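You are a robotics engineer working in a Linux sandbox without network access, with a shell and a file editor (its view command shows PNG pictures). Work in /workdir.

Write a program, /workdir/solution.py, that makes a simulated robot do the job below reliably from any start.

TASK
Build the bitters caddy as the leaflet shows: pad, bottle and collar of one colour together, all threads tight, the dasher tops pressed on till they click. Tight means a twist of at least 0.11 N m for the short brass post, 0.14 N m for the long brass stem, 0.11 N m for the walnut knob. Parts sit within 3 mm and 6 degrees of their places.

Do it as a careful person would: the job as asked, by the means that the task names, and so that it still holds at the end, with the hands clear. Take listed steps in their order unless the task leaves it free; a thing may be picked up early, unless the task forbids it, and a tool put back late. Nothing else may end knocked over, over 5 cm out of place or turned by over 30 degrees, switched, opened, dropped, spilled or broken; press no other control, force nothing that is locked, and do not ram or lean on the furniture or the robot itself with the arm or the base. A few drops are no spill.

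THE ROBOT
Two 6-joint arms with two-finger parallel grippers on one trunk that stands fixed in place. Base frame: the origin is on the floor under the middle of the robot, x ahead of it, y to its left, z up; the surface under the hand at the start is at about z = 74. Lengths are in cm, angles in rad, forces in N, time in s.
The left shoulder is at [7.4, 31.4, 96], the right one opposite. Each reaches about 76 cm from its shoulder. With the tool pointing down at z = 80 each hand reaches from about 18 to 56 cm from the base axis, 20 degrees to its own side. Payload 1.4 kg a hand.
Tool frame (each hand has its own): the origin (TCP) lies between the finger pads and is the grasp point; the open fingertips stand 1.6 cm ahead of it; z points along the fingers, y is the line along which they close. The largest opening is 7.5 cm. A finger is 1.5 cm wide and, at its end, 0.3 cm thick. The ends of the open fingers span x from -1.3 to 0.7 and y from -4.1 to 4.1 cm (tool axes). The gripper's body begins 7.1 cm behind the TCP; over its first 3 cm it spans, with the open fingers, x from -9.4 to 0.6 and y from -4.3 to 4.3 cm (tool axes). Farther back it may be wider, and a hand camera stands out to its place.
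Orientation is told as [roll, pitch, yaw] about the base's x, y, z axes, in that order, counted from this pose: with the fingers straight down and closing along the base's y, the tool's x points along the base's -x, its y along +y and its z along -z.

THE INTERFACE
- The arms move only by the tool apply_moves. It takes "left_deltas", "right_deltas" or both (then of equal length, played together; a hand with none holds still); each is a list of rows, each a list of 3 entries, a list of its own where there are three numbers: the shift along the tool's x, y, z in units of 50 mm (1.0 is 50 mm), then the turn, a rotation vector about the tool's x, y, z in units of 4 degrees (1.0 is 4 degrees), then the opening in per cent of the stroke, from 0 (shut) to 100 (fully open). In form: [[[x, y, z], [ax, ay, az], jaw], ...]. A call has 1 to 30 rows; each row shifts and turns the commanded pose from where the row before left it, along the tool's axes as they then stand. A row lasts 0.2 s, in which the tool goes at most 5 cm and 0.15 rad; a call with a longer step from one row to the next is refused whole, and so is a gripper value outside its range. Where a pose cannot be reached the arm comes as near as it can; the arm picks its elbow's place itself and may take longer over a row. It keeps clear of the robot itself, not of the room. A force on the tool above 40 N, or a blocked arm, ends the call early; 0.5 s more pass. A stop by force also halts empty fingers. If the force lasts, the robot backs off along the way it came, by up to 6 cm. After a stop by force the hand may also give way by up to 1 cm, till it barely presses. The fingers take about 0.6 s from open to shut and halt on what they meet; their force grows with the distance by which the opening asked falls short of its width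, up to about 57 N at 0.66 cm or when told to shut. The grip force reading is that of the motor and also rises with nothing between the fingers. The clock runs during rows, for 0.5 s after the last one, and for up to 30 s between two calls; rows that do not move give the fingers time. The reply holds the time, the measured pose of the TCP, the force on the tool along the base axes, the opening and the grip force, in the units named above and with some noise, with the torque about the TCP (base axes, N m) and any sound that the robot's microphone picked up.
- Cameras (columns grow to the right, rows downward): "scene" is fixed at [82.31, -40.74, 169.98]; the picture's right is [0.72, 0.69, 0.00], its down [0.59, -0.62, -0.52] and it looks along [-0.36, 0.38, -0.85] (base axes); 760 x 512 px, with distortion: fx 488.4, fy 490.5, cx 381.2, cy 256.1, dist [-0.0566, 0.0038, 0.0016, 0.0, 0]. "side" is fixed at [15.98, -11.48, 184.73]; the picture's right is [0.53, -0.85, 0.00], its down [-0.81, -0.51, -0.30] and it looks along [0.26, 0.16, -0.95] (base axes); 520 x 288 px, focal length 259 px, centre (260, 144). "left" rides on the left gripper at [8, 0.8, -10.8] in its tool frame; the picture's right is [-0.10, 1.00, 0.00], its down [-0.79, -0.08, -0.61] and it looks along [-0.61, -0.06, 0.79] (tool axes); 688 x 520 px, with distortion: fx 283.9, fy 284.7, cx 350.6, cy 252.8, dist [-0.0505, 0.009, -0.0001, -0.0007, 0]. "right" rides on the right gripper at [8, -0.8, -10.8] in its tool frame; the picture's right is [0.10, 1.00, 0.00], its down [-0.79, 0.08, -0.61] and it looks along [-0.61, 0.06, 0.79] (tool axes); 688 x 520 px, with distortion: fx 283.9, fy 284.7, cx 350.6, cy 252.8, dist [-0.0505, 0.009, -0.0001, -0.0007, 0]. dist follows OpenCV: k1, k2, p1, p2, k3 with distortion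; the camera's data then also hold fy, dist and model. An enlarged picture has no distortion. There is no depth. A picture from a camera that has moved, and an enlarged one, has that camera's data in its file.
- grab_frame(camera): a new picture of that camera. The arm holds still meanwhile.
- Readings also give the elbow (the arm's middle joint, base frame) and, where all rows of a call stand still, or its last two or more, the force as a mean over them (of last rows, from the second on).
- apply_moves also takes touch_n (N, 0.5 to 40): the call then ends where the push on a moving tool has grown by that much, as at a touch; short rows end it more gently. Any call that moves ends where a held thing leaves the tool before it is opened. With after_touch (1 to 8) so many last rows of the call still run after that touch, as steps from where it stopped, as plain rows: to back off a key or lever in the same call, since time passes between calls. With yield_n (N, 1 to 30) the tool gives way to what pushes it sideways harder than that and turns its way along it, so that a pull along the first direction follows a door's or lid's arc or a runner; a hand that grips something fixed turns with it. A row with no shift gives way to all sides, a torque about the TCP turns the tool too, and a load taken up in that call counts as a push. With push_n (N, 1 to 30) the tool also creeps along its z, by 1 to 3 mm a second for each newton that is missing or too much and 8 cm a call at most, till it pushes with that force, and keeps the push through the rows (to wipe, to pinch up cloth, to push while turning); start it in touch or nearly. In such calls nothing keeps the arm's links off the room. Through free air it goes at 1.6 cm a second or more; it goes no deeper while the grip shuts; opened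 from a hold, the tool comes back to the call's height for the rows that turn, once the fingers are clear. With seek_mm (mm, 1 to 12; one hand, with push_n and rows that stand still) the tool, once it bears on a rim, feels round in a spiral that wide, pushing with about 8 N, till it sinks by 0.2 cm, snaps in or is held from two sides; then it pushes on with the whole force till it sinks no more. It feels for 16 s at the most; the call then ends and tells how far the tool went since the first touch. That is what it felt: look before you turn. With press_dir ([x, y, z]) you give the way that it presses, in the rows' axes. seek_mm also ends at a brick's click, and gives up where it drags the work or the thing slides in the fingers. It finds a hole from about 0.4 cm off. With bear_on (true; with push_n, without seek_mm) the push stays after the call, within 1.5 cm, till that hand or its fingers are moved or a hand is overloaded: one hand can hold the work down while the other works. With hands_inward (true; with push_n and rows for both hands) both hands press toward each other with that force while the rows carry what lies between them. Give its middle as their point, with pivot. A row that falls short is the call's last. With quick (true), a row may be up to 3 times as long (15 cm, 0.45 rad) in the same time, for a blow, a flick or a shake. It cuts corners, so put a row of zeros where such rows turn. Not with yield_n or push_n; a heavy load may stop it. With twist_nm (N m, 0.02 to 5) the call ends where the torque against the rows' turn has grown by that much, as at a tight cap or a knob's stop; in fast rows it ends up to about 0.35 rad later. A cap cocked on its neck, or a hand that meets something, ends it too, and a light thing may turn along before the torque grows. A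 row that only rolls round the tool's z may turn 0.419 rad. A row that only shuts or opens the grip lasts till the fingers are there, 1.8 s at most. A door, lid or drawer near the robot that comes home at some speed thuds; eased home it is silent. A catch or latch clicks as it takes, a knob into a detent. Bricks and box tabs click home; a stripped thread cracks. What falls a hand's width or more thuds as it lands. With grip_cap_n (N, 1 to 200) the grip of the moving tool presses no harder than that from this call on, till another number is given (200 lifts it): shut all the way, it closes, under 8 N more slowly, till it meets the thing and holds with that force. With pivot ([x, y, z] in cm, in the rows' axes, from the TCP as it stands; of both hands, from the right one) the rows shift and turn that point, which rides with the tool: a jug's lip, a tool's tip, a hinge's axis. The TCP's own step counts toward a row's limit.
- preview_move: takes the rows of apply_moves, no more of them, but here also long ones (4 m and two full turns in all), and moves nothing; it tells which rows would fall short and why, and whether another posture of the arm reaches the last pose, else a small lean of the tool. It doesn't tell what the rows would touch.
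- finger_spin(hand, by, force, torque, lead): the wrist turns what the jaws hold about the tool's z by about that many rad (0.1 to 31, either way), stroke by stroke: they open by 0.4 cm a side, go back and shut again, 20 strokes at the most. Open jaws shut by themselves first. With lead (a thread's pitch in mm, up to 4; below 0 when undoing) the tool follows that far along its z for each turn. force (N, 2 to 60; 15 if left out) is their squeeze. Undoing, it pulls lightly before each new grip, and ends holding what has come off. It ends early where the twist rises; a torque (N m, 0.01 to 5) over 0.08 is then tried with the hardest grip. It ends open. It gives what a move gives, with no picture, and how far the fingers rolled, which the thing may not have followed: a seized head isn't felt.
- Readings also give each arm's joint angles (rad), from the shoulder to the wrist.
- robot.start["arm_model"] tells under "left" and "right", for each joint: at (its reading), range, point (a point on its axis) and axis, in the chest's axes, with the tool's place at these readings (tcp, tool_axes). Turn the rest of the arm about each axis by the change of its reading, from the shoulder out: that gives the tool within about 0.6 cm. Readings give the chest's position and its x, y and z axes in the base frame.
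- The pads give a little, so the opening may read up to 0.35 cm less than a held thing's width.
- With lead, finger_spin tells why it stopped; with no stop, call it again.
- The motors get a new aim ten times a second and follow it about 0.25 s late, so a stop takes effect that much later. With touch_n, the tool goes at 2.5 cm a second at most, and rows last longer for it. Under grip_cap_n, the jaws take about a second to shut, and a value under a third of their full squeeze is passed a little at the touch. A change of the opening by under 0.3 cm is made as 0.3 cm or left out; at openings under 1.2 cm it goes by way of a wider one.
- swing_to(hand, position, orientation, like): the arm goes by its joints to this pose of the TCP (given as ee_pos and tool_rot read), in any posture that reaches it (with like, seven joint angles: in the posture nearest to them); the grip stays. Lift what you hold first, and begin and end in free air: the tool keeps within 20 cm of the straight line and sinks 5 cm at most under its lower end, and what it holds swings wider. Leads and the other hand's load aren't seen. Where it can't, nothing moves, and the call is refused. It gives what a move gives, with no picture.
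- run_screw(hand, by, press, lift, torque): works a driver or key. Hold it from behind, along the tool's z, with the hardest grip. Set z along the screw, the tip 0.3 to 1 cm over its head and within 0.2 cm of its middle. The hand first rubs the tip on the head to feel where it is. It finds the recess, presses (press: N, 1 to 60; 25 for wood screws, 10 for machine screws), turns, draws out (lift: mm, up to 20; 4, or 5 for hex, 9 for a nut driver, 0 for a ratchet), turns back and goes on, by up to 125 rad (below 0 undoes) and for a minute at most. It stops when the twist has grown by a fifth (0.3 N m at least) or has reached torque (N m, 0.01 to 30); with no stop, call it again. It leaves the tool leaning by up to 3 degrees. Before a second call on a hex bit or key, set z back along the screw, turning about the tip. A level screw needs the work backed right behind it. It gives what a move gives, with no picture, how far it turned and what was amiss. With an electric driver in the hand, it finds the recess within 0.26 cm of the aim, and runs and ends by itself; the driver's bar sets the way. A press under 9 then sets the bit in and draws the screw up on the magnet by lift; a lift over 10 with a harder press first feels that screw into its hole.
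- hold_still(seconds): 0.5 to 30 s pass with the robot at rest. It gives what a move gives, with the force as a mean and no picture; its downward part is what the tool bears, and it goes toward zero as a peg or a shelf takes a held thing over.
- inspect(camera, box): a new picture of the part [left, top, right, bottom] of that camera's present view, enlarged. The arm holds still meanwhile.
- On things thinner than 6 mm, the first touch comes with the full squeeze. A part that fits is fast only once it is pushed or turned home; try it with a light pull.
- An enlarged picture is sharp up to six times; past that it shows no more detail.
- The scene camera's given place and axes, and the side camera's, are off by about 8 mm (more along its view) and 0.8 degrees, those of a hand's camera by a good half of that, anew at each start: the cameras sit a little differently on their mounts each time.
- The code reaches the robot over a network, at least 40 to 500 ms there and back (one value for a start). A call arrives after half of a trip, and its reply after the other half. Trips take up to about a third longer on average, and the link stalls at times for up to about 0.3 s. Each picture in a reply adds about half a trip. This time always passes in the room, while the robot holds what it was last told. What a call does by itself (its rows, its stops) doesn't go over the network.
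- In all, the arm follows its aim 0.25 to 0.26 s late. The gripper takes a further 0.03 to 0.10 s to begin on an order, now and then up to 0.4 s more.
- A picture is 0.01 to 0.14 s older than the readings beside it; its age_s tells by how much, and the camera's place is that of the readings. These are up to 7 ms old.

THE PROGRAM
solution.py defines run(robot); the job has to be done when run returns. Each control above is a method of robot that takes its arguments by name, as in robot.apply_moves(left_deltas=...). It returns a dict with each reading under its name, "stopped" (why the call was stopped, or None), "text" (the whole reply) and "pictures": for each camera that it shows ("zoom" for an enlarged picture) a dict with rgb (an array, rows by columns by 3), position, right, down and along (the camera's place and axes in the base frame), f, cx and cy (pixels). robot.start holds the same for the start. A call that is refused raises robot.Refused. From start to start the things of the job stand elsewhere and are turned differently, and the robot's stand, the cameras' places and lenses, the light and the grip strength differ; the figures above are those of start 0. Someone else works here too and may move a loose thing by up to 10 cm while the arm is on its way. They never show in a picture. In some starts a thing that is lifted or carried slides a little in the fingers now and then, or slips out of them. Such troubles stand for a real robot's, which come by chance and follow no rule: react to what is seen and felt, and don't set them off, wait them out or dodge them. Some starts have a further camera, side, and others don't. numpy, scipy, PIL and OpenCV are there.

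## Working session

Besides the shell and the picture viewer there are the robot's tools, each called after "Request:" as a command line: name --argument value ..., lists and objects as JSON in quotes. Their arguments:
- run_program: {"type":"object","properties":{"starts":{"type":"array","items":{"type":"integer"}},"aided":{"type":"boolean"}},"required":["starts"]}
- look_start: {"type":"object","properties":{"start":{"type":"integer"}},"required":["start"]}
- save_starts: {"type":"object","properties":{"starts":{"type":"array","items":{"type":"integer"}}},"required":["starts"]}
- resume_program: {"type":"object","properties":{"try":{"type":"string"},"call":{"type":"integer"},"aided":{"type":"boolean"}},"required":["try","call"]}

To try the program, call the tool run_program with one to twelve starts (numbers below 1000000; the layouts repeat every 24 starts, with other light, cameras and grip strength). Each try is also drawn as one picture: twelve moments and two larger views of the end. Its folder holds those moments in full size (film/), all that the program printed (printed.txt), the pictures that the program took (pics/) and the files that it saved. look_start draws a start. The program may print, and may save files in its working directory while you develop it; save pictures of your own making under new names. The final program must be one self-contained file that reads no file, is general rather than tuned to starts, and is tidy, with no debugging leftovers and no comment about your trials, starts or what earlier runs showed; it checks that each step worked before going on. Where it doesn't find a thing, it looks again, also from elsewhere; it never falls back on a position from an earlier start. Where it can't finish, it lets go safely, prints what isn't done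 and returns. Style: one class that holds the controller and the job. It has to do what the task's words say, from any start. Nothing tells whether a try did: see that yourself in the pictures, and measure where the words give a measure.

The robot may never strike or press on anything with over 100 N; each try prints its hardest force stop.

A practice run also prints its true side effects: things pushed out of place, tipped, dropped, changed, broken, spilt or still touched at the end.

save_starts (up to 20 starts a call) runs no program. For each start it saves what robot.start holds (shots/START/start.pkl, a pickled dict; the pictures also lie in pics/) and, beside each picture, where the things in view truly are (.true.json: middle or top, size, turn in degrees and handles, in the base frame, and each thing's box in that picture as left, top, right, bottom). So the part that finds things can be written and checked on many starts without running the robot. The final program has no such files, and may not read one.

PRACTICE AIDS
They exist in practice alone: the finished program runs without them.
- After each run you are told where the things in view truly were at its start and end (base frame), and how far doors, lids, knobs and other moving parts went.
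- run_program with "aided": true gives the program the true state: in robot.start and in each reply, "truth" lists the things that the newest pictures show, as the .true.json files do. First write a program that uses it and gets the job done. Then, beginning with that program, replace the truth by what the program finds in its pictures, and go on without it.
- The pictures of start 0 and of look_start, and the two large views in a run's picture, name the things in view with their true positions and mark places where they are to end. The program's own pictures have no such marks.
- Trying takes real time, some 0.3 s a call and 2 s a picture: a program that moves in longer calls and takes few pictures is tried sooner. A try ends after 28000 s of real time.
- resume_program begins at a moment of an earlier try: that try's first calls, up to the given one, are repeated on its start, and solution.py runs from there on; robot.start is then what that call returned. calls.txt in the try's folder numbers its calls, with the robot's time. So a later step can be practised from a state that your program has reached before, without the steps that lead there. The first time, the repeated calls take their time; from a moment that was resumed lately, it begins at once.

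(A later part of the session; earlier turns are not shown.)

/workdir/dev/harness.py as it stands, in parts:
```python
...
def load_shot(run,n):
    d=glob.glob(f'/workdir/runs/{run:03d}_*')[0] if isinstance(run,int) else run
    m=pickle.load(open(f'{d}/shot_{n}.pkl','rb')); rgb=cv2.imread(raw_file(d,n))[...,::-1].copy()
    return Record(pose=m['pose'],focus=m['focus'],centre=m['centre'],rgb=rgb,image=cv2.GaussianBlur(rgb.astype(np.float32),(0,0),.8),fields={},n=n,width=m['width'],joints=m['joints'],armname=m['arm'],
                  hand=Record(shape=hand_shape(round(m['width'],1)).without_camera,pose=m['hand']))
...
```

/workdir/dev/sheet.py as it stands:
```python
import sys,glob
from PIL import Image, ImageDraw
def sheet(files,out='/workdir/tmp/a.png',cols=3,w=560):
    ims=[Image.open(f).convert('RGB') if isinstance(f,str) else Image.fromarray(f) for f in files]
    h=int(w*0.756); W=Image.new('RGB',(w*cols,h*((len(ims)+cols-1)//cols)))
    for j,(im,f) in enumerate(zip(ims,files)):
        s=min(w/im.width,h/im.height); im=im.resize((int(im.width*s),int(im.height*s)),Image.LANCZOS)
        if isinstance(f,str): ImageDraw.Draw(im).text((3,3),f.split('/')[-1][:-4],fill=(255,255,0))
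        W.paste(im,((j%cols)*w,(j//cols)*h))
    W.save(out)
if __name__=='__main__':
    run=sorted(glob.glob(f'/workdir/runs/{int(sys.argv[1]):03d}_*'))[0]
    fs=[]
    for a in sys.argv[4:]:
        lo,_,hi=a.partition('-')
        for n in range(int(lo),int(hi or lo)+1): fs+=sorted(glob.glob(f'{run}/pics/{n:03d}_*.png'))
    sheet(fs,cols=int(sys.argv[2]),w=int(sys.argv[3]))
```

```bash
cd /workdir; cat dev/harness.py; cat tmp/t2.py; cat dev/lg.sh; ls runs | tail -5; ls runs/$(ls runs | tail -1)
```

```text
import sys,pickle,os,time,traceback,glob
sys.path.insert(0,'/workdir/dev')
os.environ.setdefault('OMP_NUM_THREADS','1'); os.environ.setdefault('OPENBLAS_NUM_THREADS','1')
import caddy
from caddy import *
cv2.setNumThreads(1)
np.set_printoptions(precision=3, suppress=True, linewidth=200)
import builtins
def print(*a,**k):
    if 'file' in k or not os.environ.get('IN_TRY'): return builtins.print(*a,**k)
    with open('log.txt','a') as o: builtins.print(*a,file=o)
caddy.print=lambda *a: None if a[0].startswith("Setback") else (print(*a),builtins.print(*a))
class Tap:
    def __init__(s,robot,n=0): os.environ['IN_TRY']='1'; s._r=robot; s.n=n; s.start=robot.start; s.Refused=robot.Refused; s.truth=robot.start.get('truth'); s.log=[]
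    def __getattr__(s,k):
        f=getattr(s._r,k)
        def g(**a):
            r=f(**a); s.n+=1
            if r.get('truth'): s.truth=r['truth']
            if r.get('stopped'): print(f'[{s.n}] STOPPED',r['stopped'][:200])
            extra=[l for l in r['text'].split('\n') if not l.startswith(('left_','right_','chest','time','stops so far','left joints','right joints')) and l.strip()] if 'time' in r else []
            if extra and not r.get('stopped'): print(f'[{s.n}]',' | '.join(extra)[:300])
            if 'time' in r:
                h=a.get('hand') or ('left' if 'left_deltas' in a else 'right')
                with open('trace.txt','a') as o: print(s.n,k[:5],h[0],len(a.get(h+'_deltas',[])),'t',r['time'],r[h+'_ee_pos'],r[h+'_tool_rot'],'w',r[h+'_grip_width'],r[h+'_grasp_force'],'F',r.get(h+'_mean force',r[h+'_contact_force']),r[h+'_moment'],*extra,file=o)
            return r
        return g
def vec(T): return np.r_[T[:3,3],np.degrees(Rotation.from_matrix(T[:3,:3]).as_rotvec())]
def dif(A,B): d=difference(A,B); return np.r_[d[:3],np.degrees(d[3:])]
class Dev(CaddyBuilder):
    DRAW=True; KEEP=False
    def __init__(s,robot,state=None):
        if state:
            run,start,call=state; f=f"/workdir/runs/{run:03d}_start{start}/state_{call}.pkl"
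            s.__dict__.update(pickle.load(open(f,'rb'))); s.robot=Tap(robot,call)
            for p in s.parts:
                p.shape=SHAPES[p.kind]
            s.base.done=True; s.__dict__.setdefault('chance',np.random.default_rng(0)); s.setbacks=0
        else: super().__init__(Tap(robot))
        s._drawn={}
    def say(s,*a):
        with open('log.txt','a') as o: print(f'[{s.robot.n}]',*a,file=o)
    def mark(s,name=''):
        d={k:v for k,v in s.__dict__.items() if k not in('robot','_drawn')}; d['reply']=dict(s.reply,pictures=None)
        pickle.dump(d,open(f'state_{s.robot.n}.pkl','wb')); s.say('=====',name,f't={s.reply["time"]:.0f} cpu={time.process_time():.0f}')
    def look(s,*a,**k):
        sh=super().look(*a,**k); sh.n=s.robot.n
        pickle.dump(dict(pose=sh.pose,focus=sh.focus,centre=sh.centre,hand=sh.hand.pose,width=sh.arm.width,arm=sh.arm.name,joints=sh.arm.joints),open(f'shot_{sh.n}.pkl','wb')); return sh
    def fit(s,shot,shape,frame,doubt,covers=(),*a,**k):
        T,share=super().fit(shot,shape,frame,doubt,covers,*a,**k)
        s._share=share
        if not getattr(s,'_in',0): s.draw(shot,shape,T,share,covers)
        return T,share
    def locate(s,shot,shape,frame,span,doubt,covers=(),*a,**k):
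        s._in=1; T,share=super().locate(shot,shape,frame,span,doubt,covers,*a,**k); s._in=0; s.draw(shot,shape,T,share,covers); return T,share
    def draw(s,shot,shape,T,share,covers):
        if s.DRAW and share>.15:
            if shot.n not in s._drawn: s._drawn={shot.n:(255*(shot.rgb/255.)**.7).astype(np.uint8)}
            im=s._drawn[shot.n]; P,uv,n=s.outline(shot,shape,T,250,covers)
            if len(uv):
                for u in uv: cv2.circle(im,tuple(np.round(u*16).astype(int).tolist()),14,(255,0,255),-1,cv2.LINE_AA,4)
                cv2.putText(im,f'{share:.2f}',tuple(np.clip(uv.min(0),15,480).astype(int).tolist()),0,.5,(255,255,0),1)
            cv2.imwrite(f'fit_{shot.n:04d}.jpg',im[...,::-1])
    def true(s,name): return [t for t in s.robot.truth if name in t['name']]
def raw_file(d,n):
    ns=sorted(int(f.split('_')[-1][:-4]) for f in glob.glob(d+'/shot_*.pkl')); ps=sorted(glob.glob(d+'/pics/*_zoom.png'),key=lambda f:int(os.path.basename(f).split('_')[0]))
    return ps[ns.index(n)-len(ns)] if n in ns else None
def load_shot(run,n):
    d=glob.glob(f'/workdir/runs/{run:03d}_*')[0] if isinstance(run,int) else run
    m=pickle.load(open(f'{d}/shot_{n}.pkl','rb')); rgb=cv2.imread(raw_file(d,n))[...,::-1].copy()
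    return Record(pose=m['pose'],focus=m['focus'],centre=m['centre'],rgb=rgb,image=cv2.GaussianBlur(rgb.astype(np.float32),(0,0),.8),fields={},n=n,width=m['width'],joints=m['joints'],armname=m['arm'],
                  hand=Record(shape=hand_shape(round(m['width'],1)).without_camera,pose=m['hand']))
def _settle(s,arm,*a):
    e=lambda:(moved(kinematics(arm.true,arm.goal)[0],[PAD])-moved(s.tool(arm),[PAD]))[0]*10
    e0=e(); n=s.robot.n; r=CaddyBuilder.settle(s,arm,*a)
    open('settle.txt','a').write(f'{s.robot.n} {arm.name} {a} {np.round(s.misses,2).tolist()}\n')
    if getattr(s,'VS',0): s.say('settle',e0.round(1),'->',e().round(1),s.robot.n-n,'bias',(arm.bias*1e3).round(0))
    return r
Dev.settle=_settle
NAMES={'post':'post','stem':'stem','knob':'knob','plate':'plate','bottle':'bottle','collar':'collar','top':'dasher'}
def true_parts(truth):
    out=[]
    for t in truth:
        w=t['name'].split(); k=NAMES.get(w[-1])
        if k:
            T=pose([*t['centre'][:2],t['foot_top_z'][0]],Z*np.radians(t['yaw']))
            out.append(Record(kind=k,colour=w[0] if w[0] in POCKETS else None,shape=SHAPES[k],pose=T,placed=False,t=t))
    return out
def report_cal(s):
    print=s.say; r=s._cal; print((r.x[:30].reshape(2,15)*np.r_[[57.3]*6,1,1,1,[57.3]*3,1,1,1]).round(2)); f=r.fun[30:].reshape(-1,6)*([.4]*3+[.172]*3); print('views',[len(a.views) for a in s.arms],'rms',f.std(0).round(2),'max',abs(f).max(0).round(2),'base',vec(s.base.pose))

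def _fmt(a):
    if isinstance(a,np.ndarray) and a.shape==(4,4): return vec(a).round(2)
    if isinstance(a,(float,np.floating)): return round(float(a),2)
    return a
Dev.tell=lambda s,*a: s.say(*map(_fmt,a))
def _sp(s,shot,part,*a,**k):
    T=part.pose; r=CaddyBuilder.sight(s,shot,part,*a,**k); s.say('    saw',part.name,r,round(s._sure,2),dif(T,part.pose).round(2)); return r
def _cmp(s,*a):
    r=CaddyBuilder.compare(s,*a); s._sure=r[0]; return r
def _sh(s,shot):
    T=shot.arm.grasp; r=CaddyBuilder.sight_held(s,shot); s.say('    held',round(s._s,2),dif(T,shot.arm.grasp).round(2),'grasp',vec(shot.arm.grasp).round(1)); return r
def _inst(s,part):
    s.say('install',part.name); CaddyBuilder.install(s,part); s.mark(part.name+' done')
def _rec(s,shots,part,*a):
    D=s.DRAW; s.DRAW=False; CaddyBuilder.recognise(s,shots,part,*a); s.DRAW=D; s.say('  recognise',part.name,None if part.pose is None else vec(part.pose).round(1))
def _surv(s): s.mark('prepared'); report_cal(s); CaddyBuilder.survey(s); s.mark('surveyed')
def _bh(s,arm,part,*a):
    h=CaddyBuilder.best_hold(s,arm,part,*a); T=part.pose@h; s.say('  hold',vec(T)[:3].round(1),'tilt',round(np.degrees(np.arccos(-T[2,2]))),'q',s.reach(arm,T)[0].round(2)); return h
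def _regain(s): s.mark('before regain'); CaddyBuilder.regain(s)
Dev.sight=_sp; Dev.sight_held=_sh; Dev.compare=_cmp; Dev.install=_inst; Dev.recognise=_rec; Dev.survey=_surv; Dev.best_hold=_bh; Dev.regain=_regain
def _sc(s,*a):
    T=s.base.pose; r=CaddyBuilder.sight_caddy(s,*a); s.say('    caddy',r,round(s._sure,2),dif(T,s.base.pose).round(2)); return r
Dev.sight_caddy=_sc
import copy
def _probe(s,arm,seat,label):
    part=arm.held; keep=(arm.grasp,[(p,p.pose) for p in s.parts])
    def off():
        A=part.host.pose@seat; B=s.tool(arm)@arm.grasp; b=s.bearing(arm,A[:3,3]); d=spin(Z,-b)[:3,:3]@(B[:3,3]-A[:3,3]); return (d*10).round(1)
    T=s.tool(arm); b=s.bearing(arm,T[:3,3]); hd=np.arctan2(-T[1,0],-T[0,0])-b
    o=off()
    if s.PROBE:
        shown=np.vstack([moved(s.tool(arm)@arm.grasp,part.shape.cloud),moved(part.host.pose@seat,[-2*Z])]); shot=s.look(arm,shown,3)
        CaddyBuilder.sight_held(s,shot); o1=off(); CaddyBuilder.sight_caddy(s,shot); o2=off()
        s.say('PROBE',label,part.kind,arm.name,'heading',round(np.degrees((hd+np.pi)%(2*np.pi)-np.pi)),'fk',o,'held',o1,'caddy',o2,round(s._s,2),round(s._sure,2))
    else: s.say('PROBE',label,part.kind,arm.name,'heading',round(np.degrees((hd+np.pi)%(2*np.pi)-np.pi)),'fk',o)
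    arm.grasp=keep[0]
    for p,T in keep[1]: p.pose=T
Dev.probe=_probe; Dev.PROBE=False
def resumed(robot,*cands):
    def miss(c):
        r=pickle.load(open(f"/workdir/runs/{c[0]:03d}_start{c[1]}/state_{c[2]}.pkl",'rb'))['reply']
        return abs(r['time']-robot.start['time'])*.05+sum(norm(np.subtract(r[k],robot.start[k])) for k in('left_ee_pos','right_ee_pos'))
    c=min(cands,key=miss); d=Dev(robot,c); d.say('resumed',c,miss(c)); return d
def go_on(d,count=99):
    try:
        for part in [p for p in d.parts if not p.done][:count]: d.persist(d.install,part)
    except Exception: d.say(traceback.format_exc()); builtins.print(traceback.format_exc()[-300:])

class Dropper(Dev):
    """Practice only: lets parts fall from the lift, to exercise the recovery."""
    plan={}
    def pick(s,arm,part,leans):
        todo=s.plan.get(part.name) or s.plan.get(part.kind)
        if not todo: return super().pick(arm,part,leans)
        h,tilt=todo.pop(0)
        if h is None: return super().pick(arm,part,leans)
        s.take_hold(arm,part,leans); part.on,part.missed=False,[]
        T=kinematics(arm.true,arm.goal)[0]
        s.line(arm,pose(h*Z)@T@pose(PAD,tilt*Y)@pose(-PAD),.2)
        s.grip(arm,arm.width+.8)
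        s.line(arm,pose(2.5*Z)@kinematics(arm.true,arm.goal)[0],.3); s.grip(arm,0)
        raise RuntimeError(f'TEST DROP {part.name} {h} {tilt}')
import sys; sys.path.insert(0,'/workdir/dev')
from harness import *
def state(run,start,call):
    d=CaddyBuilder.__new__(CaddyBuilder); d.__dict__.update(pickle.load(open(f'/workdir/runs/{run:03d}_start{start}/state_{call}.pkl','rb')))
    for p in d.parts: p.shape=SHAPES[p.kind]
    return d
if __name__=='__main__':
  mode=sys.argv[1]
  for st,call in ((100,496),(123,414),(131,407),(140,432)):
    d=state(37,st,call); part=[p for p in d.parts if p.name=='red bottle'][0]; part.pose=None
    for a in d.arms: a.held=None
    if mode=='free': d.room_for=lambda part,frame:True
    run=f'/workdir/runs/037_start{st}'
    have=sorted(n for n in (int(f.split('_')[-1][:-4]) for f in glob.glob(run+'/shot_*.pkl')) if n>call)[:5]
    for n in have:
        shot=load_shot(run,n); t=time.time()
        r=sorted(d.sightings(shot,part,True),key=lambda f:-f[1])[:3]
        print(st,n,[(round(float(s),2),moved(T,[part.shape.middle])[0].round(1).tolist(),round(np.degrees(np.arctan2(T[1,2],T[0,2])))) for T,s in r],round(time.time()-t,1))
#!/bin/bash
# lg.sh RUN START FROM TO [file]
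f=/workdir/runs/$(printf %03d $1)_start$2/${5:-log}.txt
if [ -z "$5" ]; then awk -v a=$3 -v b=$4 '{n=substr($1,2,length($1)-2)+0} n>=a && n<=b' $f | cut -c1-180; else awk -v a=$3 -v b=$4 '$1>=a && $1<=b' $f | cut -c1-230; fi
037_start102
037_start113
037_start123
037_start131
037_start140
calls.txt
film
film.png
fit_0004.jpg
fit_0007.jpg
fit_0009.jpg
fit_0011.jpg
fit_0014.jpg
fit_0027.jpg
fit_0029.jpg
fit_0031.jpg
fit_0034.jpg
fit_0036.jpg
fit_0038.jpg
fit_0040.jpg
fit_0044.jpg
fit_0047.jpg
fit_0049.jpg
fit_0051.jpg
fit_0054.jpg
fit_0056.jpg
fit_0058.jpg
fit_0060.jpg
fit_0090.jpg
fit_0093.jpg
fit_0110.jpg
fit_0114.jpg
fit_0120.jpg
fit_0130.jpg
fit_0133.jpg
fit_0139.jpg
fit_0151.jpg
fit_0154.jpg
fit_0160.jpg
fit_0173.jpg
fit_0176.jpg
fit_0179.jpg
fit_0189.jpg
fit_0192.jpg
fit_0215.jpg
fit_0304.jpg
fit_0310.jpg
fit_0313.jpg
fit_0330.jpg
fit_0333.jpg
fit_0343.jpg
fit_0346.jpg
fit_0359.jpg
fit_0364.jpg
fit_0368.jpg
fit_0387.jpg
fit_0390.jpg
fit_0400.jpg
fit_0403.jpg
fit_0414.jpg
fit_0419.jpg
fit_0423.jpg
fit_0755.jpg
fit_0855.jpg
fit_0954.jpg
fit_0957.jpg
fit_0970.jpg
fit_0973.jpg
fit_1042.jpg
fit_1109.jpg
log.txt
pics
printed.txt
settle.txt
shot_1000.pkl
shot_1003.pkl
shot_1005.pkl
shot_1007.pkl
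shot_1009.pkl
shot_1011.pkl
shot_1013.pkl
shot_1015.pkl
shot_1018.pkl
shot_1020.pkl
shot_1022.pkl
shot_1024.pkl
shot_1026.pkl
shot_1028.pkl
shot_1030.pkl
shot_1032.pkl
shot_1034.pkl
shot_1036.pkl
shot_1038.pkl
shot_1042.pkl
shot_1045.pkl
shot_1047.pkl
shot_1049.pkl
shot_1051.pkl
shot_1053.pkl
shot_1055.pkl
shot_1057.pkl
shot_1059.pkl
shot_106.pkl
shot_1061.pkl
shot_1063.pkl
shot_1065.pkl
shot_1067.pkl
shot_1069.pkl
shot_1072.pkl
shot_1074.pkl
shot_1076.pkl
shot_1078.pkl
shot_1080.pkl
shot_1082.pkl
shot_1084.pkl
shot_1087.pkl
shot_1089.pkl
shot_1091.pkl
shot_1093.pkl
shot_1095.pkl
shot_1097.pkl
shot_1099.pkl
shot_11.pkl
shot_110.pkl
shot_1101.pkl
shot_1103.pkl
shot_1105.pkl
shot_1109.pkl
shot_114.pkl
shot_120.pkl
shot_126.pkl
shot_130.pkl
shot_133.pkl
shot_139.pkl
shot_14.pkl
shot_151.pkl
shot_154.pkl
shot_160.pkl
shot_173.pkl
shot_176.pkl
shot_179.pkl
shot_189.pkl
shot_192.pkl
shot_215.pkl
shot_27.pkl
shot_29.pkl
shot_304.pkl
shot_31.pkl
shot_310.pkl
shot_313.pkl
shot_326.pkl
shot_330.pkl
shot_333.pkl
shot_34.pkl
shot_343.pkl
shot_346.pkl
shot_359.pkl
shot_36.pkl
shot_364.pkl
shot_368.pkl
shot_38.pkl
shot_383.pkl
shot_387.pkl
shot_390.pkl
shot_4.pkl
shot_40.pkl
shot_400.pkl
shot_403.pkl
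shot_414.pkl
shot_419.pkl
shot_423.pkl
shot_437.pkl
shot_439.pkl
shot_44.pkl
shot_441.pkl
shot_443.pkl
shot_445.pkl
shot_447.pkl
shot_449.pkl
shot_451.pkl
shot_453.pkl
shot_455.pkl
shot_457.pkl
shot_459.pkl
shot_461.pkl
shot_464.pkl
shot_466.pkl
shot_468.pkl
shot_47.pkl
shot_470.pkl
shot_472.pkl
shot_474.pkl
shot_476.pkl
shot_479.pkl
shot_481.pkl
shot_483.pkl
shot_485.pkl
shot_487.pkl
shot_489.pkl
shot_49.pkl
shot_491.pkl
shot_493.pkl
shot_495.pkl
shot_497.pkl
shot_499.pkl
shot_501.pkl
shot_503.pkl
shot_506.pkl
shot_508.pkl
shot_51.pkl
shot_510.pkl
shot_512.pkl
shot_514.pkl
shot_516.pkl
shot_518.pkl
shot_521.pkl
shot_523.pkl
shot_525.pkl
shot_527.pkl
shot_529.pkl
shot_531.pkl
shot_533.pkl
shot_535.pkl
shot_537.pkl
shot_539.pkl
shot_54.pkl
shot_541.pkl
shot_543.pkl
shot_545.pkl
shot_548.pkl
shot_550.pkl
shot_552.pkl
shot_554.pkl
shot_556.pkl
shot_558.pkl
shot_56.pkl
shot_560.pkl
shot_563.pkl
shot_565.pkl
shot_567.pkl
shot_569.pkl
shot_571.pkl
shot_573.pkl
shot_575.pkl
shot_577.pkl
shot_579.pkl
shot_58.pkl
shot_581.pkl
shot_583.pkl
shot_585.pkl
shot_587.pkl
shot_590.pkl
shot_592.pkl
shot_594.pkl
shot_596.pkl
shot_598.pkl
shot_60.pkl
shot_600.pkl
shot_602.pkl
shot_605.pkl
shot_607.pkl
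shot_609.pkl
shot_611.pkl
shot_613.pkl
shot_615.pkl
shot_617.pkl
shot_619.pkl
shot_62.pkl
shot_621.pkl
shot_623.pkl
shot_625.pkl
shot_627.pkl
shot_629.pkl
shot_632.pkl
shot_634.pkl
shot_636.pkl
shot_638.pkl
shot_64.pkl
shot_640.pkl
shot_642.pkl
shot_644.pkl
shot_647.pkl
shot_649.pkl
shot_651.pkl
shot_653.pkl
shot_655.pkl
shot_657.pkl
shot_659.pkl
shot_66.pkl
shot_661.pkl
shot_663.pkl
shot_665.pkl
shot_667.pkl
shot_669.pkl
shot_671.pkl
shot_674.pkl
shot_676.pkl
shot_678.pkl
shot_68.pkl
shot_680.pkl
shot_682.pkl
shot_684.pkl
shot_686.pkl
shot_689.pkl
shot_691.pkl
shot_693.pkl
shot_695.pkl
shot_697.pkl
shot_699.pkl
shot_7.pkl
shot_70.pkl
shot_701.pkl
shot_703.pkl
shot_705.pkl
shot_707.pkl
shot_709.pkl
shot_711.pkl
shot_713.pkl
shot_716.pkl
shot_718.pkl
shot_72.pkl
shot_720.pkl
shot_722.pkl
shot_724.pkl
shot_726.pkl
shot_728.pkl
shot_731.pkl
shot_733.pkl
shot_735.pkl
shot_737.pkl
shot_739.pkl
shot_741.pkl
shot_743.pkl
shot_745.pkl
shot_747.pkl
shot_749.pkl
shot_75.pkl
shot_751.pkl
shot_755.pkl
shot_759.pkl
shot_761.pkl
shot_763.pkl
shot_765.pkl
shot_767.pkl
shot_769.pkl
shot_77.pkl
shot_771.pkl
shot_773.pkl
shot_775.pkl
shot_777.pkl
shot_779.pkl
shot_781.pkl
shot_783.pkl
shot_786.pkl
shot_788.pkl
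shot_79.pkl
shot_790.pkl
shot_792.pkl
shot_794.pkl
shot_796.pkl
shot_798.pkl
shot_801.pkl
shot_803.pkl
shot_805.pkl
shot_807.pkl
shot_809.pkl
shot_81.pkl
shot_811.pkl
shot_813.pkl
shot_815.pkl
shot_817.pkl
shot_819.pkl
shot_821.pkl
shot_823.pkl
shot_825.pkl
shot_828.pkl
shot_83.pkl
shot_830.pkl
shot_832.pkl
shot_834.pkl
shot_836.pkl
shot_838.pkl
shot_840.pkl
shot_843.pkl
shot_845.pkl
shot_847.pkl
shot_849.pkl
shot_85.pkl
shot_851.pkl
shot_855.pkl
shot_858.pkl
shot_860.pkl
shot_862.pkl
shot_864.pkl
shot_866.pkl
shot_868.pkl
shot_870.pkl
shot_872.pkl
shot_874.pkl
shot_876.pkl
shot_878.pkl
shot_880.pkl
shot_882.pkl
shot_885.pkl
shot_887.pkl
shot_889.pkl
shot_891.pkl
shot_893.pkl
shot_895.pkl
shot_897.pkl
shot_9.pkl
shot_90.pkl
shot_900.pkl
shot_902.pkl
shot_904.pkl
shot_906.pkl
shot_908.pkl
shot_910.pkl
shot_912.pkl
shot_914.pkl
shot_916.pkl
shot_918.pkl
shot_920.pkl
shot_922.pkl
shot_924.pkl
shot_927.pkl
shot_929.pkl
shot_93.pkl
shot_931.pkl
shot_933.pkl
shot_935.pkl
shot_937.pkl
shot_939.pkl
shot_942.pkl
shot_944.pkl
shot_946.pkl
shot_948.pkl
shot_950.pkl
shot_954.pkl
shot_957.pkl
shot_970.pkl
shot_973.pkl
shot_976.pkl
shot_978.pkl
shot_980.pkl
shot_982.pkl
shot_984.pkl
shot_986.pkl
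shot_988.pkl
shot_990.pkl
shot_992.pkl
shot_994.pkl
shot_996.pkl
shot_998.pkl
solution.py
state_101.pkl
state_1042.pkl
state_1109.pkl
state_121.pkl
state_304.pkl
state_321.pkl
state_359.pkl
state_378.pkl
state_414.pkl
state_432.pkl
state_560.pkl
state_60.pkl
state_686.pkl
state_755.pkl
state_85.pkl
state_855.pkl
state_962.pkl
state_963.pkl
state_973.pkl
trace.txt
```

```bash
cd /workdir; python3 tmp/t2.py free; cd dev; cat show.py | head -30; python3 - <<'E'
import sys; sys.path.insert(0,'/workdir/dev')
from harness import *
ims=[]
for st,call in ((100,496),(123,414),(131,407),(140,432)):
    run=f'/workdir/runs/037_start{st}'
    have=sorted(n for n in (int(f.split('_')[-1][:-4]) for f in glob.glob(run+'/shot_*.pkl')) if n>call)[:2]
    for n in have:
        sh=load_shot(run,n); ims.append(cv2.resize(sh.rgb,(500,378)))
rows=[np.hstack(ims[i:i+4]) for i in (0,4)]
cv2.imwrite('/workdir/tmp/a.png',np.vstack(rows)[...,::-1])
E
```

```text
100 501 [(1.04, [53.1, 48.3, 76.2], -169), (0.99, [52.9, 48.3, 76.3], -169), (0.88, [57.2, 49.1, 75.9], 11)] 1.6
100 503 [(1.07, [53.5, 48.7, 76.5], 11), (0.78, [56.7, 49.3, 76.4], 11), (0.78, [57.2, 49.4, 75.8], 11)] 1.5
100 505 [(1.1, [53.2, 48.4, 75.9], -169), (0.91, [57.2, 49.1, 75.7], 12), (0.4, [48.6, 48.5, 76.3], 11)] 1.6
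100 507 [(1.07, [53.0, 48.5, 76.2], -169), (0.91, [57.1, 49.4, 75.9], 11), (0.74, [56.0, 49.1, 76.4], 11)] 1.4
100 509 [(1.06, [53.1, 48.7, 75.9], -169), (0.95, [57.3, 49.4, 75.7], 12), (0.83, [56.9, 49.4, 76.1], 11)] 1.5
123 419 [(1.04, [53.8, 43.1, 76.2], -168), (1.04, [53.8, 43.1, 76.2], -168), (0.81, [57.6, 43.9, 76.2], 12)] 1.6
123 421 [(1.13, [53.6, 43.3, 76.3], -168), (1.13, [53.6, 43.3, 76.3], -168), (1.1, [53.6, 43.3, 76.3], -168)] 1.5
123 423 [(1.11, [53.8, 43.1, 76.1], -168), (0.88, [53.6, 43.0, 76.3], -169), (0.85, [57.6, 43.9, 76.2], 12)] 1.7
123 425 [(1.06, [53.7, 43.3, 76.1], -168), (0.78, [57.5, 44.1, 76.3], 12), (0.77, [53.4, 43.3, 76.5], -168)] 1.7
123 427 [(1.13, [53.7, 43.3, 76.1], -168), (1.12, [53.7, 43.3, 76.1], -168), (0.84, [57.5, 44.1, 76.1], 12)] 1.8
131 412 [(0.82, [55.2, 40.7, 76.2], 3), (0.81, [51.5, 40.5, 76.0], -177), (0.55, [52.4, 42.3, 76.9], -178)] 1.6
131 414 [] 0.0
131 416 [(0.98, [51.4, 40.5, 76.1], -177), (0.84, [55.1, 40.6, 76.5], 3), (0.63, [49.6, 40.3, 76.5], -177)] 1.6
131 418 [(0.81, [51.2, 40.7, 76.1], -176), (0.75, [55.2, 40.9, 76.1], 4), (0.52, [52.4, 42.5, 76.6], -178)] 1.6
131 420 [(1.11, [51.3, 40.8, 76.0], -177), (1.1, [51.3, 40.8, 76.0], -177), (0.84, [55.1, 41.0, 76.3], 4)] 1.7
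140 437 [(1.03, [52.2, 40.2, 75.6], -177), (0.78, [55.7, 40.4, 76.3], 4), (0.5, [52.3, 40.6, 75.5], 178)] 1.5
140 439 [(0.63, [54.6, 40.7, 76.1], 4), (0.4, [52.8, 41.0, 76.3], 20), (0.32, [57.6, 41.6, 76.5], -177)] 1.4
140 441 [(1.0, [52.3, 40.5, 76.0], -177), (0.82, [56.2, 40.7, 76.1], 3), (0.8, [56.2, 40.7, 76.1], 3)] 1.8
140 443 [(1.1, [52.2, 40.6, 76.1], -176), (1.04, [52.2, 40.6, 76.1], -176), (0.59, [50.5, 40.5, 76.3], -176)] 1.7
140 445 [(0.86, [56.1, 40.9, 76.2], 4), (0.85, [56.0, 40.9, 76.3], 4), (0.64, [52.5, 40.7, 76.6], 10)] 1.6
import sys,glob,os
from sheet import sheet
from harness import raw_file
run=sorted(glob.glob(f'/workdir/runs/{int(sys.argv[1].split(":")[0]):03d}_start'+(sys.argv[1].split(':')[1] if ':' in sys.argv[1] else '*')))[0]
fs=[]
for a in sys.argv[4:]:
    raw=a.endswith('r'); lo,_,hi=a.rstrip('r').partition('-')
    for n in range(int(lo),int(hi or lo)+1):
        f=f'{run}/fit_{n:04d}.jpg'
        fs+=[f] if os.path.exists(f) and not raw else [x for x in [raw_file(run,n)] if x]
names=[os.path.basename(f) for f in fs]; print(names)
sheet(fs,cols=int(sys.argv[2]),w=int(sys.argv[3]))
```

View /workdir/tmp/a.png

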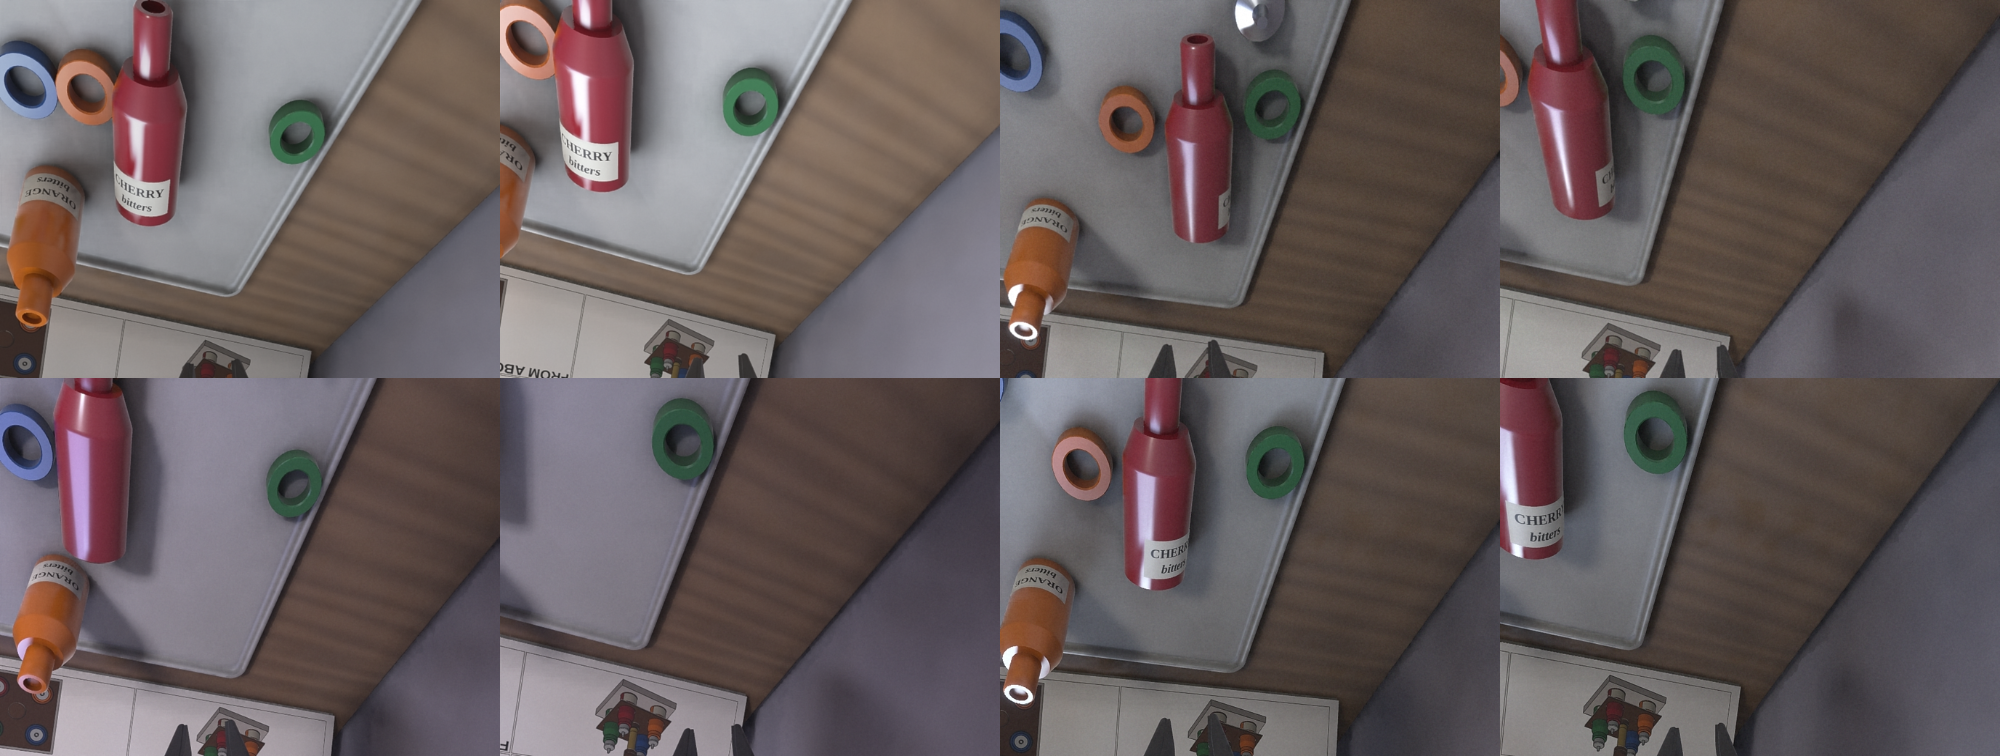

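```bash
cd /workdir; grep -n "SETBACK\|=====\|set down\|hold \|STOPPED\|heard" runs/037_start102/log.txt | cut -c1-170 | head -70; echo; grep -h -B0 -A2 "set down" runs/036_*/log.txt runs/034_*/log.txt runs/033_*/log.txt 2>/dev/null | grep "hold " | awk '{print $3,$4,$5,$6,$7,$8}' | head -40
```

```text
2:[59] ===== prepared t=124 cpu=6
22:[84] ===== surveyed t=153 cpu=36
24:[86]   hold [ 53.5 -38.8  76.3] tilt 0 q [-0.1   1.12  0.98  1.04  1.55 -1.2 ]
28:[89]   hold [ 53.3 -38.6  76.4] tilt 0 q [-0.1   1.11  0.99  1.03  1.54 -1.17]
30:[101] SETBACK TEST DROP brass post 3 0
31:[101] ===== before regain t=218 cpu=38
34:[107]   hold [ 53.3 -38.9  76.2] tilt 0 q [-0.11  1.12  0.98  1.04  1.55 -1.18]
38:[110]   hold [ 53.1 -38.5  76.4] tilt 0 q [-0.1   1.1   1.01  1.03  1.54 -1.17]
41:[126]   set down [ 0.16  0.1   0.14 -0.2  -0.57  0.35] [-0.08, 0.04, -0.03]
42:[130]   hold [ 30.9 -14.9  75.9] tilt 42 q [0.81 0.49 2.28 0.39 2.28 1.62]
47:[135]   hold [ 30.8 -14.9  76. ] tilt 42 q [0.81 0.49 2.28 0.39 2.28 1.62]
50:[150]   set down [-0.1  -0.04  0.35 -0.23  0.03 -0.22] [-0.04, -0.02, -0.05]
51:[154]   hold [ 25.  -24.   77.7] tilt 0 q [ 0.42  0.24  2.48  0.42  1.55 -0.61]
54:[158]   hold [ 25.2 -23.8  77.5] tilt 1 q [ 0.4   0.28  2.44  0.43  1.55 -0.43]
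57:[161]   hold [ 25.3 -23.7  77.3] tilt 1 q [ 0.4   0.29  2.43  0.43  1.55 -0.44]
112:[286] ===== brass post done t=653 cpu=50
114:[289]   hold [57.4 45.2 84.8] tilt 26 q [-0.29  0.87  1.12  0.68  1.56 -0.01]
119:[292]   hold [57.3 44.9 85.1] tilt 26 q [-0.29  0.86  1.14  0.67  1.55 -0.04]
121:[304] SETBACK TEST DROP blue bottle 3 0
122:[304] ===== before regain t=690 cpu=51
125:[310]   hold [57.  44.8 84.9] tilt 26 q [-0.28  0.85  1.16  0.66  1.57 -0.01]
130:[313]   hold [56.9 44.8 85.1] tilt 26 q [-0.29  0.84  1.17  0.66  1.55 -0.05]
141:[340] ===== blue bottle done t=764 cpu=52
143:[341]   hold [60.8 32.5 84.7] tilt 31 q [-0.07  0.86  1.17  0.58  1.41 -0.26]
146:[345]   hold [60.6 32.1 85. ] tilt 32 q [-0.05  0.82  1.23  0.52  1.53 -0.05]
149:[348]   hold [60.6 32.  84.9] tilt 32 q [-0.05  0.82  1.23  0.52  1.53 -0.04]
151:[359] SETBACK TEST DROP green bottle 3 0
152:[359] ===== before regain t=799 cpu=53
155:[365]   hold [60.2 32.  84.8] tilt 26 q [-0.04  0.9   1.06  0.71  1.55 -0.03]
158:[368]   hold [60.1 32.  85. ] tilt 26 q [-0.04  0.89  1.09  0.69  1.55 -0.04]
169:[399] ===== green bottle done t=885 cpu=55
171:[400]   hold [60.7 50.7 84.9] tilt 36 q [-0.37  0.93  1.07  0.5   1.52 -0.08]
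173:[404]   hold [60.7 50.4 85. ] tilt 37 q [-0.37  0.91  1.1   0.48  1.52 -0.07]
175:[418] SETBACK TEST DROP red bottle 3 0
176:[418] ===== before regain t=926 cpu=55
179:[424]   hold [60.2 50.4 84.7] tilt 36 q [-0.37  0.91  1.12  0.47  1.53 -0.07]
181:[427]   hold [60.  50.2 85. ] tilt 36 q [-0.37  0.88  1.16  0.45  1.52 -0.07]
192:[459] ===== red bottle done t=1017 cpu=57
194:[460]   hold [60.7 38.3 85. ] tilt 31 q [-0.17  0.86  1.16  0.57  1.47 -0.17]
196:[464]   hold [60.6 38.1 85. ] tilt 32 q [-0.17  0.85  1.17  0.56  1.47 -0.17]
198:[476] SETBACK TEST DROP orange bottle 3 0
199:[476] ===== before regain t=1050 cpu=58
202:[482]   hold [50.1 36.3 77.3] tilt 1 q [-0.15  1.06  1.05  1.02  1.56  0.05]
208:[485]   hold [49.9 36.2 77.6] tilt 0 q [-0.15  1.05  1.07  1.02  1.56  0.05]
211:[499]   set down [-0.16 -0.1   0.04 -0.22  0.14  0.12] [0.05, -0.03, -0.02]
212:[503]   hold [ 23.7 -10.3  77. ] tilt 42 q [ 1.12  0.58  2.16 -0.34  1.44 -0.13]
217:[507]   hold [ 23.7 -10.1  77.3] tilt 42 q [ 1.12  0.56  2.17 -0.33  1.44 -0.12]
220:[523]   set down [ 0.04 -0.15  0.03  0.05 -0.14 -0.21] [0.06, 0.06, -0.03]
221:[527]   hold [25.  29.  84.7] tilt 0 q [-0.01  0.    2.37  0.75  1.56  0.26]
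223:[531]   hold [25.3 29.2 84.5] tilt 1 q [-0.01  0.02  2.36  0.75  1.58  0.24]
234:[559] ===== orange bottle done t=1240 cpu=69
236:[562]   hold [ 57.9 -26.3  76.8] tilt 19 q [0.07 1.05 1.1  0.67 1.57 0.07]
239:[565]   hold [ 57.7 -26.3  76.7] tilt 19 q [0.07 1.04 1.11 0.66 1.58 0.07]
241:[576] SETBACK TEST DROP plate 3 0
242:[576] ===== before regain t=1274 cpu=69
245:[582]   hold [ 57.3 -26.3  76.6] tilt 19 q [0.07 1.03 1.14 0.64 1.57 0.07]
248:[585]   hold [ 57.3 -26.3  76.7] tilt 19 q [0.07 1.02 1.15 0.64 1.58 0.07]
259:[613] ===== plate done t=1353 cpu=73
261:[614]   hold [ 61.6 -38.3  81. ] tilt 31 q [-0.17  0.98  1.1   0.53  1.47 -0.14]
263:[618]   hold [ 61.6 -38.4  80.9] tilt 30 q [-0.17  0.98  1.1   0.53  1.46 -0.17]
265:[630] SETBACK TEST DROP brass stem 3 0
266:[630] ===== before regain t=1387 cpu=73
269:[636]   hold [ 57.  -35.1  76.3] tilt 15 q [-0.11  1.12  0.95  0.86  1.39 -0.65]
271:[639]   hold [ 57.  -34.9  76.4] tilt 16 q [-0.11  1.1   0.99  0.83  1.38 -0.65]
274:[653]   set down [ 0.07 -0.38  0.02 -0.08  0.09 -0.28] [-0.05, 0.08, -0.01]
275:[657]   hold [ 28.6 -21.3  76. ] tilt 42 q [ 0.04  0.44  2.38  0.51  0.84 -1.85]
277:[662]   hold [ 27.9 -21.2  75.8] tilt 41 q [ 0.05  0.43  2.42  0.48  0.84 -1.84]
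280:[676]   set down [ 0.42 -0.09  0.97 -0.55 -1.7  -0.13] [-0.02, -0.03, 0.0]
281:[680]   hold [ 25.  -29.   80.7] tilt 0 q [ 0.08  0.14  2.44  0.56  1.55 -0.16]
283:[684] SETBACK the brass stem isn't where it was

[ 31. -19.2 75.9] tilt 42
[ 25. -24. 77.7] tilt 0
[30.9 14.9 75.9] tilt 42 q
[ 25. -24. 77.7] tilt 0
[ 30.9 -14.9 75.9] tilt 42
[ 25. -24. 77.7] tilt 0
[ 31. -33.8 75.9] tilt 42
[ 25. -34. 77.7] tilt 0
[27.9 14.8 75.9] tilt 42 q
[ 25. -34. 77.7] tilt 0
[ 30.9 -14.9 75.9] tilt 42
[ 25. -24. 77.7] tilt 0
[ 30.9 -34.2 75.9] tilt 42
[ 25. -24. 77.7] tilt 0
[ 30.9 -14.9 75.9] tilt 42
[ 25. -24. 77.7] tilt 0
[30.9 14.9 75.9] tilt 42 q
[ 25. -24. 77.7] tilt 0
```

```bash
cd /workdir; dev/lg.sh 37 102 650 730; dev/lg.sh 37 102 662 684 trace
```

```text
[653]   set down [ 0.07 -0.38  0.02 -0.08  0.09 -0.28] [-0.05, 0.08, -0.01]
[657]   hold [ 28.6 -21.3  76. ] tilt 42 q [ 0.04  0.44  2.38  0.51  0.84 -1.85]
[662]     saw brass stem True 0.84 [-0.72  0.13 -0.2  -0.47 -0.11  0.24]
[662]   hold [ 27.9 -21.2  75.8] tilt 41 q [ 0.05  0.43  2.42  0.48  0.84 -1.84]
[665]     saw brass stem True 0.87 [ 0.02  0.01  0.04 -0.04 -0.09 -0.04]
[671]     held 0.83 [ 0.02 -0.03 -0.08  0.32 -0.19  0.36] grasp [  -4.    -0.1    4.8 -163.7   -0.5  -73.4]
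[676]   set down [ 0.42 -0.09  0.97 -0.55 -1.7  -0.13] [-0.02, -0.03, 0.0]
[680]   hold [ 25.  -29.   80.7] tilt 0 q [ 0.08  0.14  2.44  0.56  1.55 -0.16]
[684]     saw brass stem False 0.44 [0. 0. 0. 0. 0. 0.]
[684] SETBACK the brass stem isn't where it was
[684] ===== before regain t=1515 cpu=83
[685] install brass stem
[687]   recognise brass stem [ 18.1 -33.2  74.7 -23.6  87.9  23.5]
[688]   hold [ 23.3 -30.4  75.9] tilt 21 q [ 0.01  0.57  2.24  0.69  1.45 -0.55]
[691]     saw brass stem True 0.96 [-0.41  0.27  0.3  -0.13  0.22  0.03]
[691]   hold [ 22.9 -30.2  76.1] tilt 21 q [ 0.02  0.55  2.26  0.69  1.45 -0.54]
[694]     saw brass stem True 1.04 [ 0.   -0.03  0.01 -0.16  0.22  0.09]
[703]     held 1.12 [ 0.02  0.01 -0.14  0.01  0.61 -0.05] grasp [   5.4   -0.     2.6   13.3 -103.8  -10.6]
[708]   set down [ 0.17 -0.2   0.08 -0.09 -0.19 -0.19] [-0.04, 0.08, -0.07]
[712]   hold [ 28.6 -21.3  76. ] tilt 42 q [ 0.04  0.44  2.38  0.51  0.84 -1.85]
[717]     saw brass stem True 0.98 [-0.45  0.08 -0.23  0.25  0.1  -0.03]
[717]   hold [ 28.2 -21.2  75.7] tilt 42 q [ 0.04  0.44  2.4   0.49  0.83 -1.85]
[720]     saw brass stem True 0.93 [ 0.02 -0.15  0.06 -0.54 -0.22  0.18]
[726]     held 0.85 [-0.01 -0.02 -0.07  0.2  -0.22  0.21] grasp [  -4.1   -0.     4.8 -164.    -0.2  -73.6]
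663 apply r 2 t 1465.3 [28.32, -21.12, 79.83] [0.007, -0.75, 1.815] w 3.0 0.0 F [3.1, -1.5, -0.8] [0.03, 0.03, 0.06]
664 apply r 14 t 1468.8 [28.53, -21.05, 79.92] [0.0, -0.745, 1.817] w 3.0 0.1 F [-0.3, -1.1, 0.2] [-0.01, 0.05, 0.05]
666 apply r 3 t 1470.6 [28.21, -21.07, 78.31] [0.009, -0.747, 1.812] w 3.0 0.2 F [-0.5, -0.6, 2.4] [0.0, 0.07, 0.04]
667 apply r 7 t 1472.6 [28.12, -21.06, 75.81] [0.01, -0.747, 1.81] w 3.0 0.0 F [0.5, -0.5, 1.5] [0.02, 0.03, 0.04]
668 apply r 14 t 1476.0 [28.47, -20.94, 75.91] [-0.002, -0.745, 1.822] w 3.0 0.0 F [-2.6, 0.1, 0.2] [0.03, -0.02, 0.01]
669 apply r 2 t 1477.5 [28.52, -20.93, 75.91] [-0.004, -0.745, 1.824] w 1.83 43.2 F [0.83, -0.55, -0.22] [0.06, 0.04, 0.0]
670 apply r 11 t 1480.3 [28.54, -21.03, 80.46] [0.0, -0.745, 1.821] w 1.83 43.5 F [0.4, 1.6, -3.7] [0.02, -0.02, -0.04]
672 apply r 26 t 1488.5 [25.81, -28.52, 82.88] [0.032, 0.669, 0.506] w 1.83 44.1 F [-1.9, -1.5, -0.2] [0.06, 0.1, 0.02]
673 apply r 14 t 1492.0 [25.59, -28.57, 82.76] [0.031, 0.673, 0.512] w 1.83 43.5 F [-0.1, -0.4, -1.5] [0.0, 0.03, 0.01]
674 apply r 14 t 1495.4 [25.41, -28.7, 83.03] [0.028, 0.688, 0.508] w 1.83 43.9 F [-0.2, -1.2, -0.7] [0.02, -0.03, -0.01]
675 apply r 9 t 1497.8 [25.05, -28.84, 81.08] [0.031, 0.71, 0.515] w 1.83 43.9 F [-1.2, -0.7, 5.0] [0.09, -0.21, -0.04]
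676 apply r 12 t 1500.9 [25.09, -28.85, 81.08] [0.042, 0.721, 0.522] w 1.83 43.9 F [2.8, 1.0, 1.8] [-0.02, -0.03, 0.0]
677 apply r 8 t 1503.1 [25.07, -28.89, 81.12] [0.04, 0.721, 0.525] w 1.83 43.5 F [-1.2, 0.2, -1.2] [-0.03, 0.0, 0.03]
678 apply r 2 t 1504.3 [25.07, -28.88, 81.12] [0.04, 0.721, 0.527] w 3.0 0.1 F [-0.8, -0.29, -0.47] [0.02, -0.04, 0.02]
679 apply r 7 t 1506.4 [25.02, -28.88, 85.56] [0.047, 0.736, 0.539] w 3.0 0.0 F [0.2, -1.1, -2.5] [0.03, -0.05, -0.04]
680 apply r 2 t 1507.6 [25.06, -28.87, 85.61] [0.045, 0.733, 0.538] w 3.51 0.0 F [1.28, 0.04, -2.4] [0.02, -0.02, 0.01]
681 swing r 0 t 1508.6 [25.05, -28.88, 85.59] [0.045, 0.733, 0.536] w 3.51 0.0 F [0.0, -0.5, -0.5] [0.01, -0.02, 0.02]
682 apply r 12 t 1511.6 [25.42, -28.7, 85.45] [0.024, -0.007, 0.243] w 3.51 0.0 F [3.2, 2.0, -0.6] [-0.04, 0.04, 0.05]
683 apply r 14 t 1515.1 [25.45, -28.66, 85.49] [0.026, -0.007, 0.253] w 3.51 0.0 F [-1.6, -0.4, -0.3] [0.01, 0.0, 0.09]
```

```bash
cd /workdir; grep -h "set down" runs/0[23]*/log.txt | awk '{$1="";print}' | tr -d '[],' | awk '{print $5}' | sort -n | tr '\n' ' '
```

```text
-0.3 -0.16 -0.13 -0.12 -0.11 -0.11 -0.09 -0.05 -0.04 -0.03 -0.03 -0.02 -0.02 -0.02 -0.01 0. 0. 0.02 0.03 0.03 0.04 0.04 0.04 0.06 0.07 0.07 0.08 0.08 0.09 0.09 0.1 0.1 0.11 0.12 0.12 0.12 0.12 0.14 0.14 0.15 0.16 0.17 0.17 0.17 0.18 0.18 0.18 0.19 0.2 0.21 0.22 0.22 0.23 0.23 0.23 0.23 0.24 0.24 0.25 0.25 0.25 0.25 0.25 0.26 0.26 0.28 0.28 0.28 0.3 0.35 0.37 0.48 0.97 
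```

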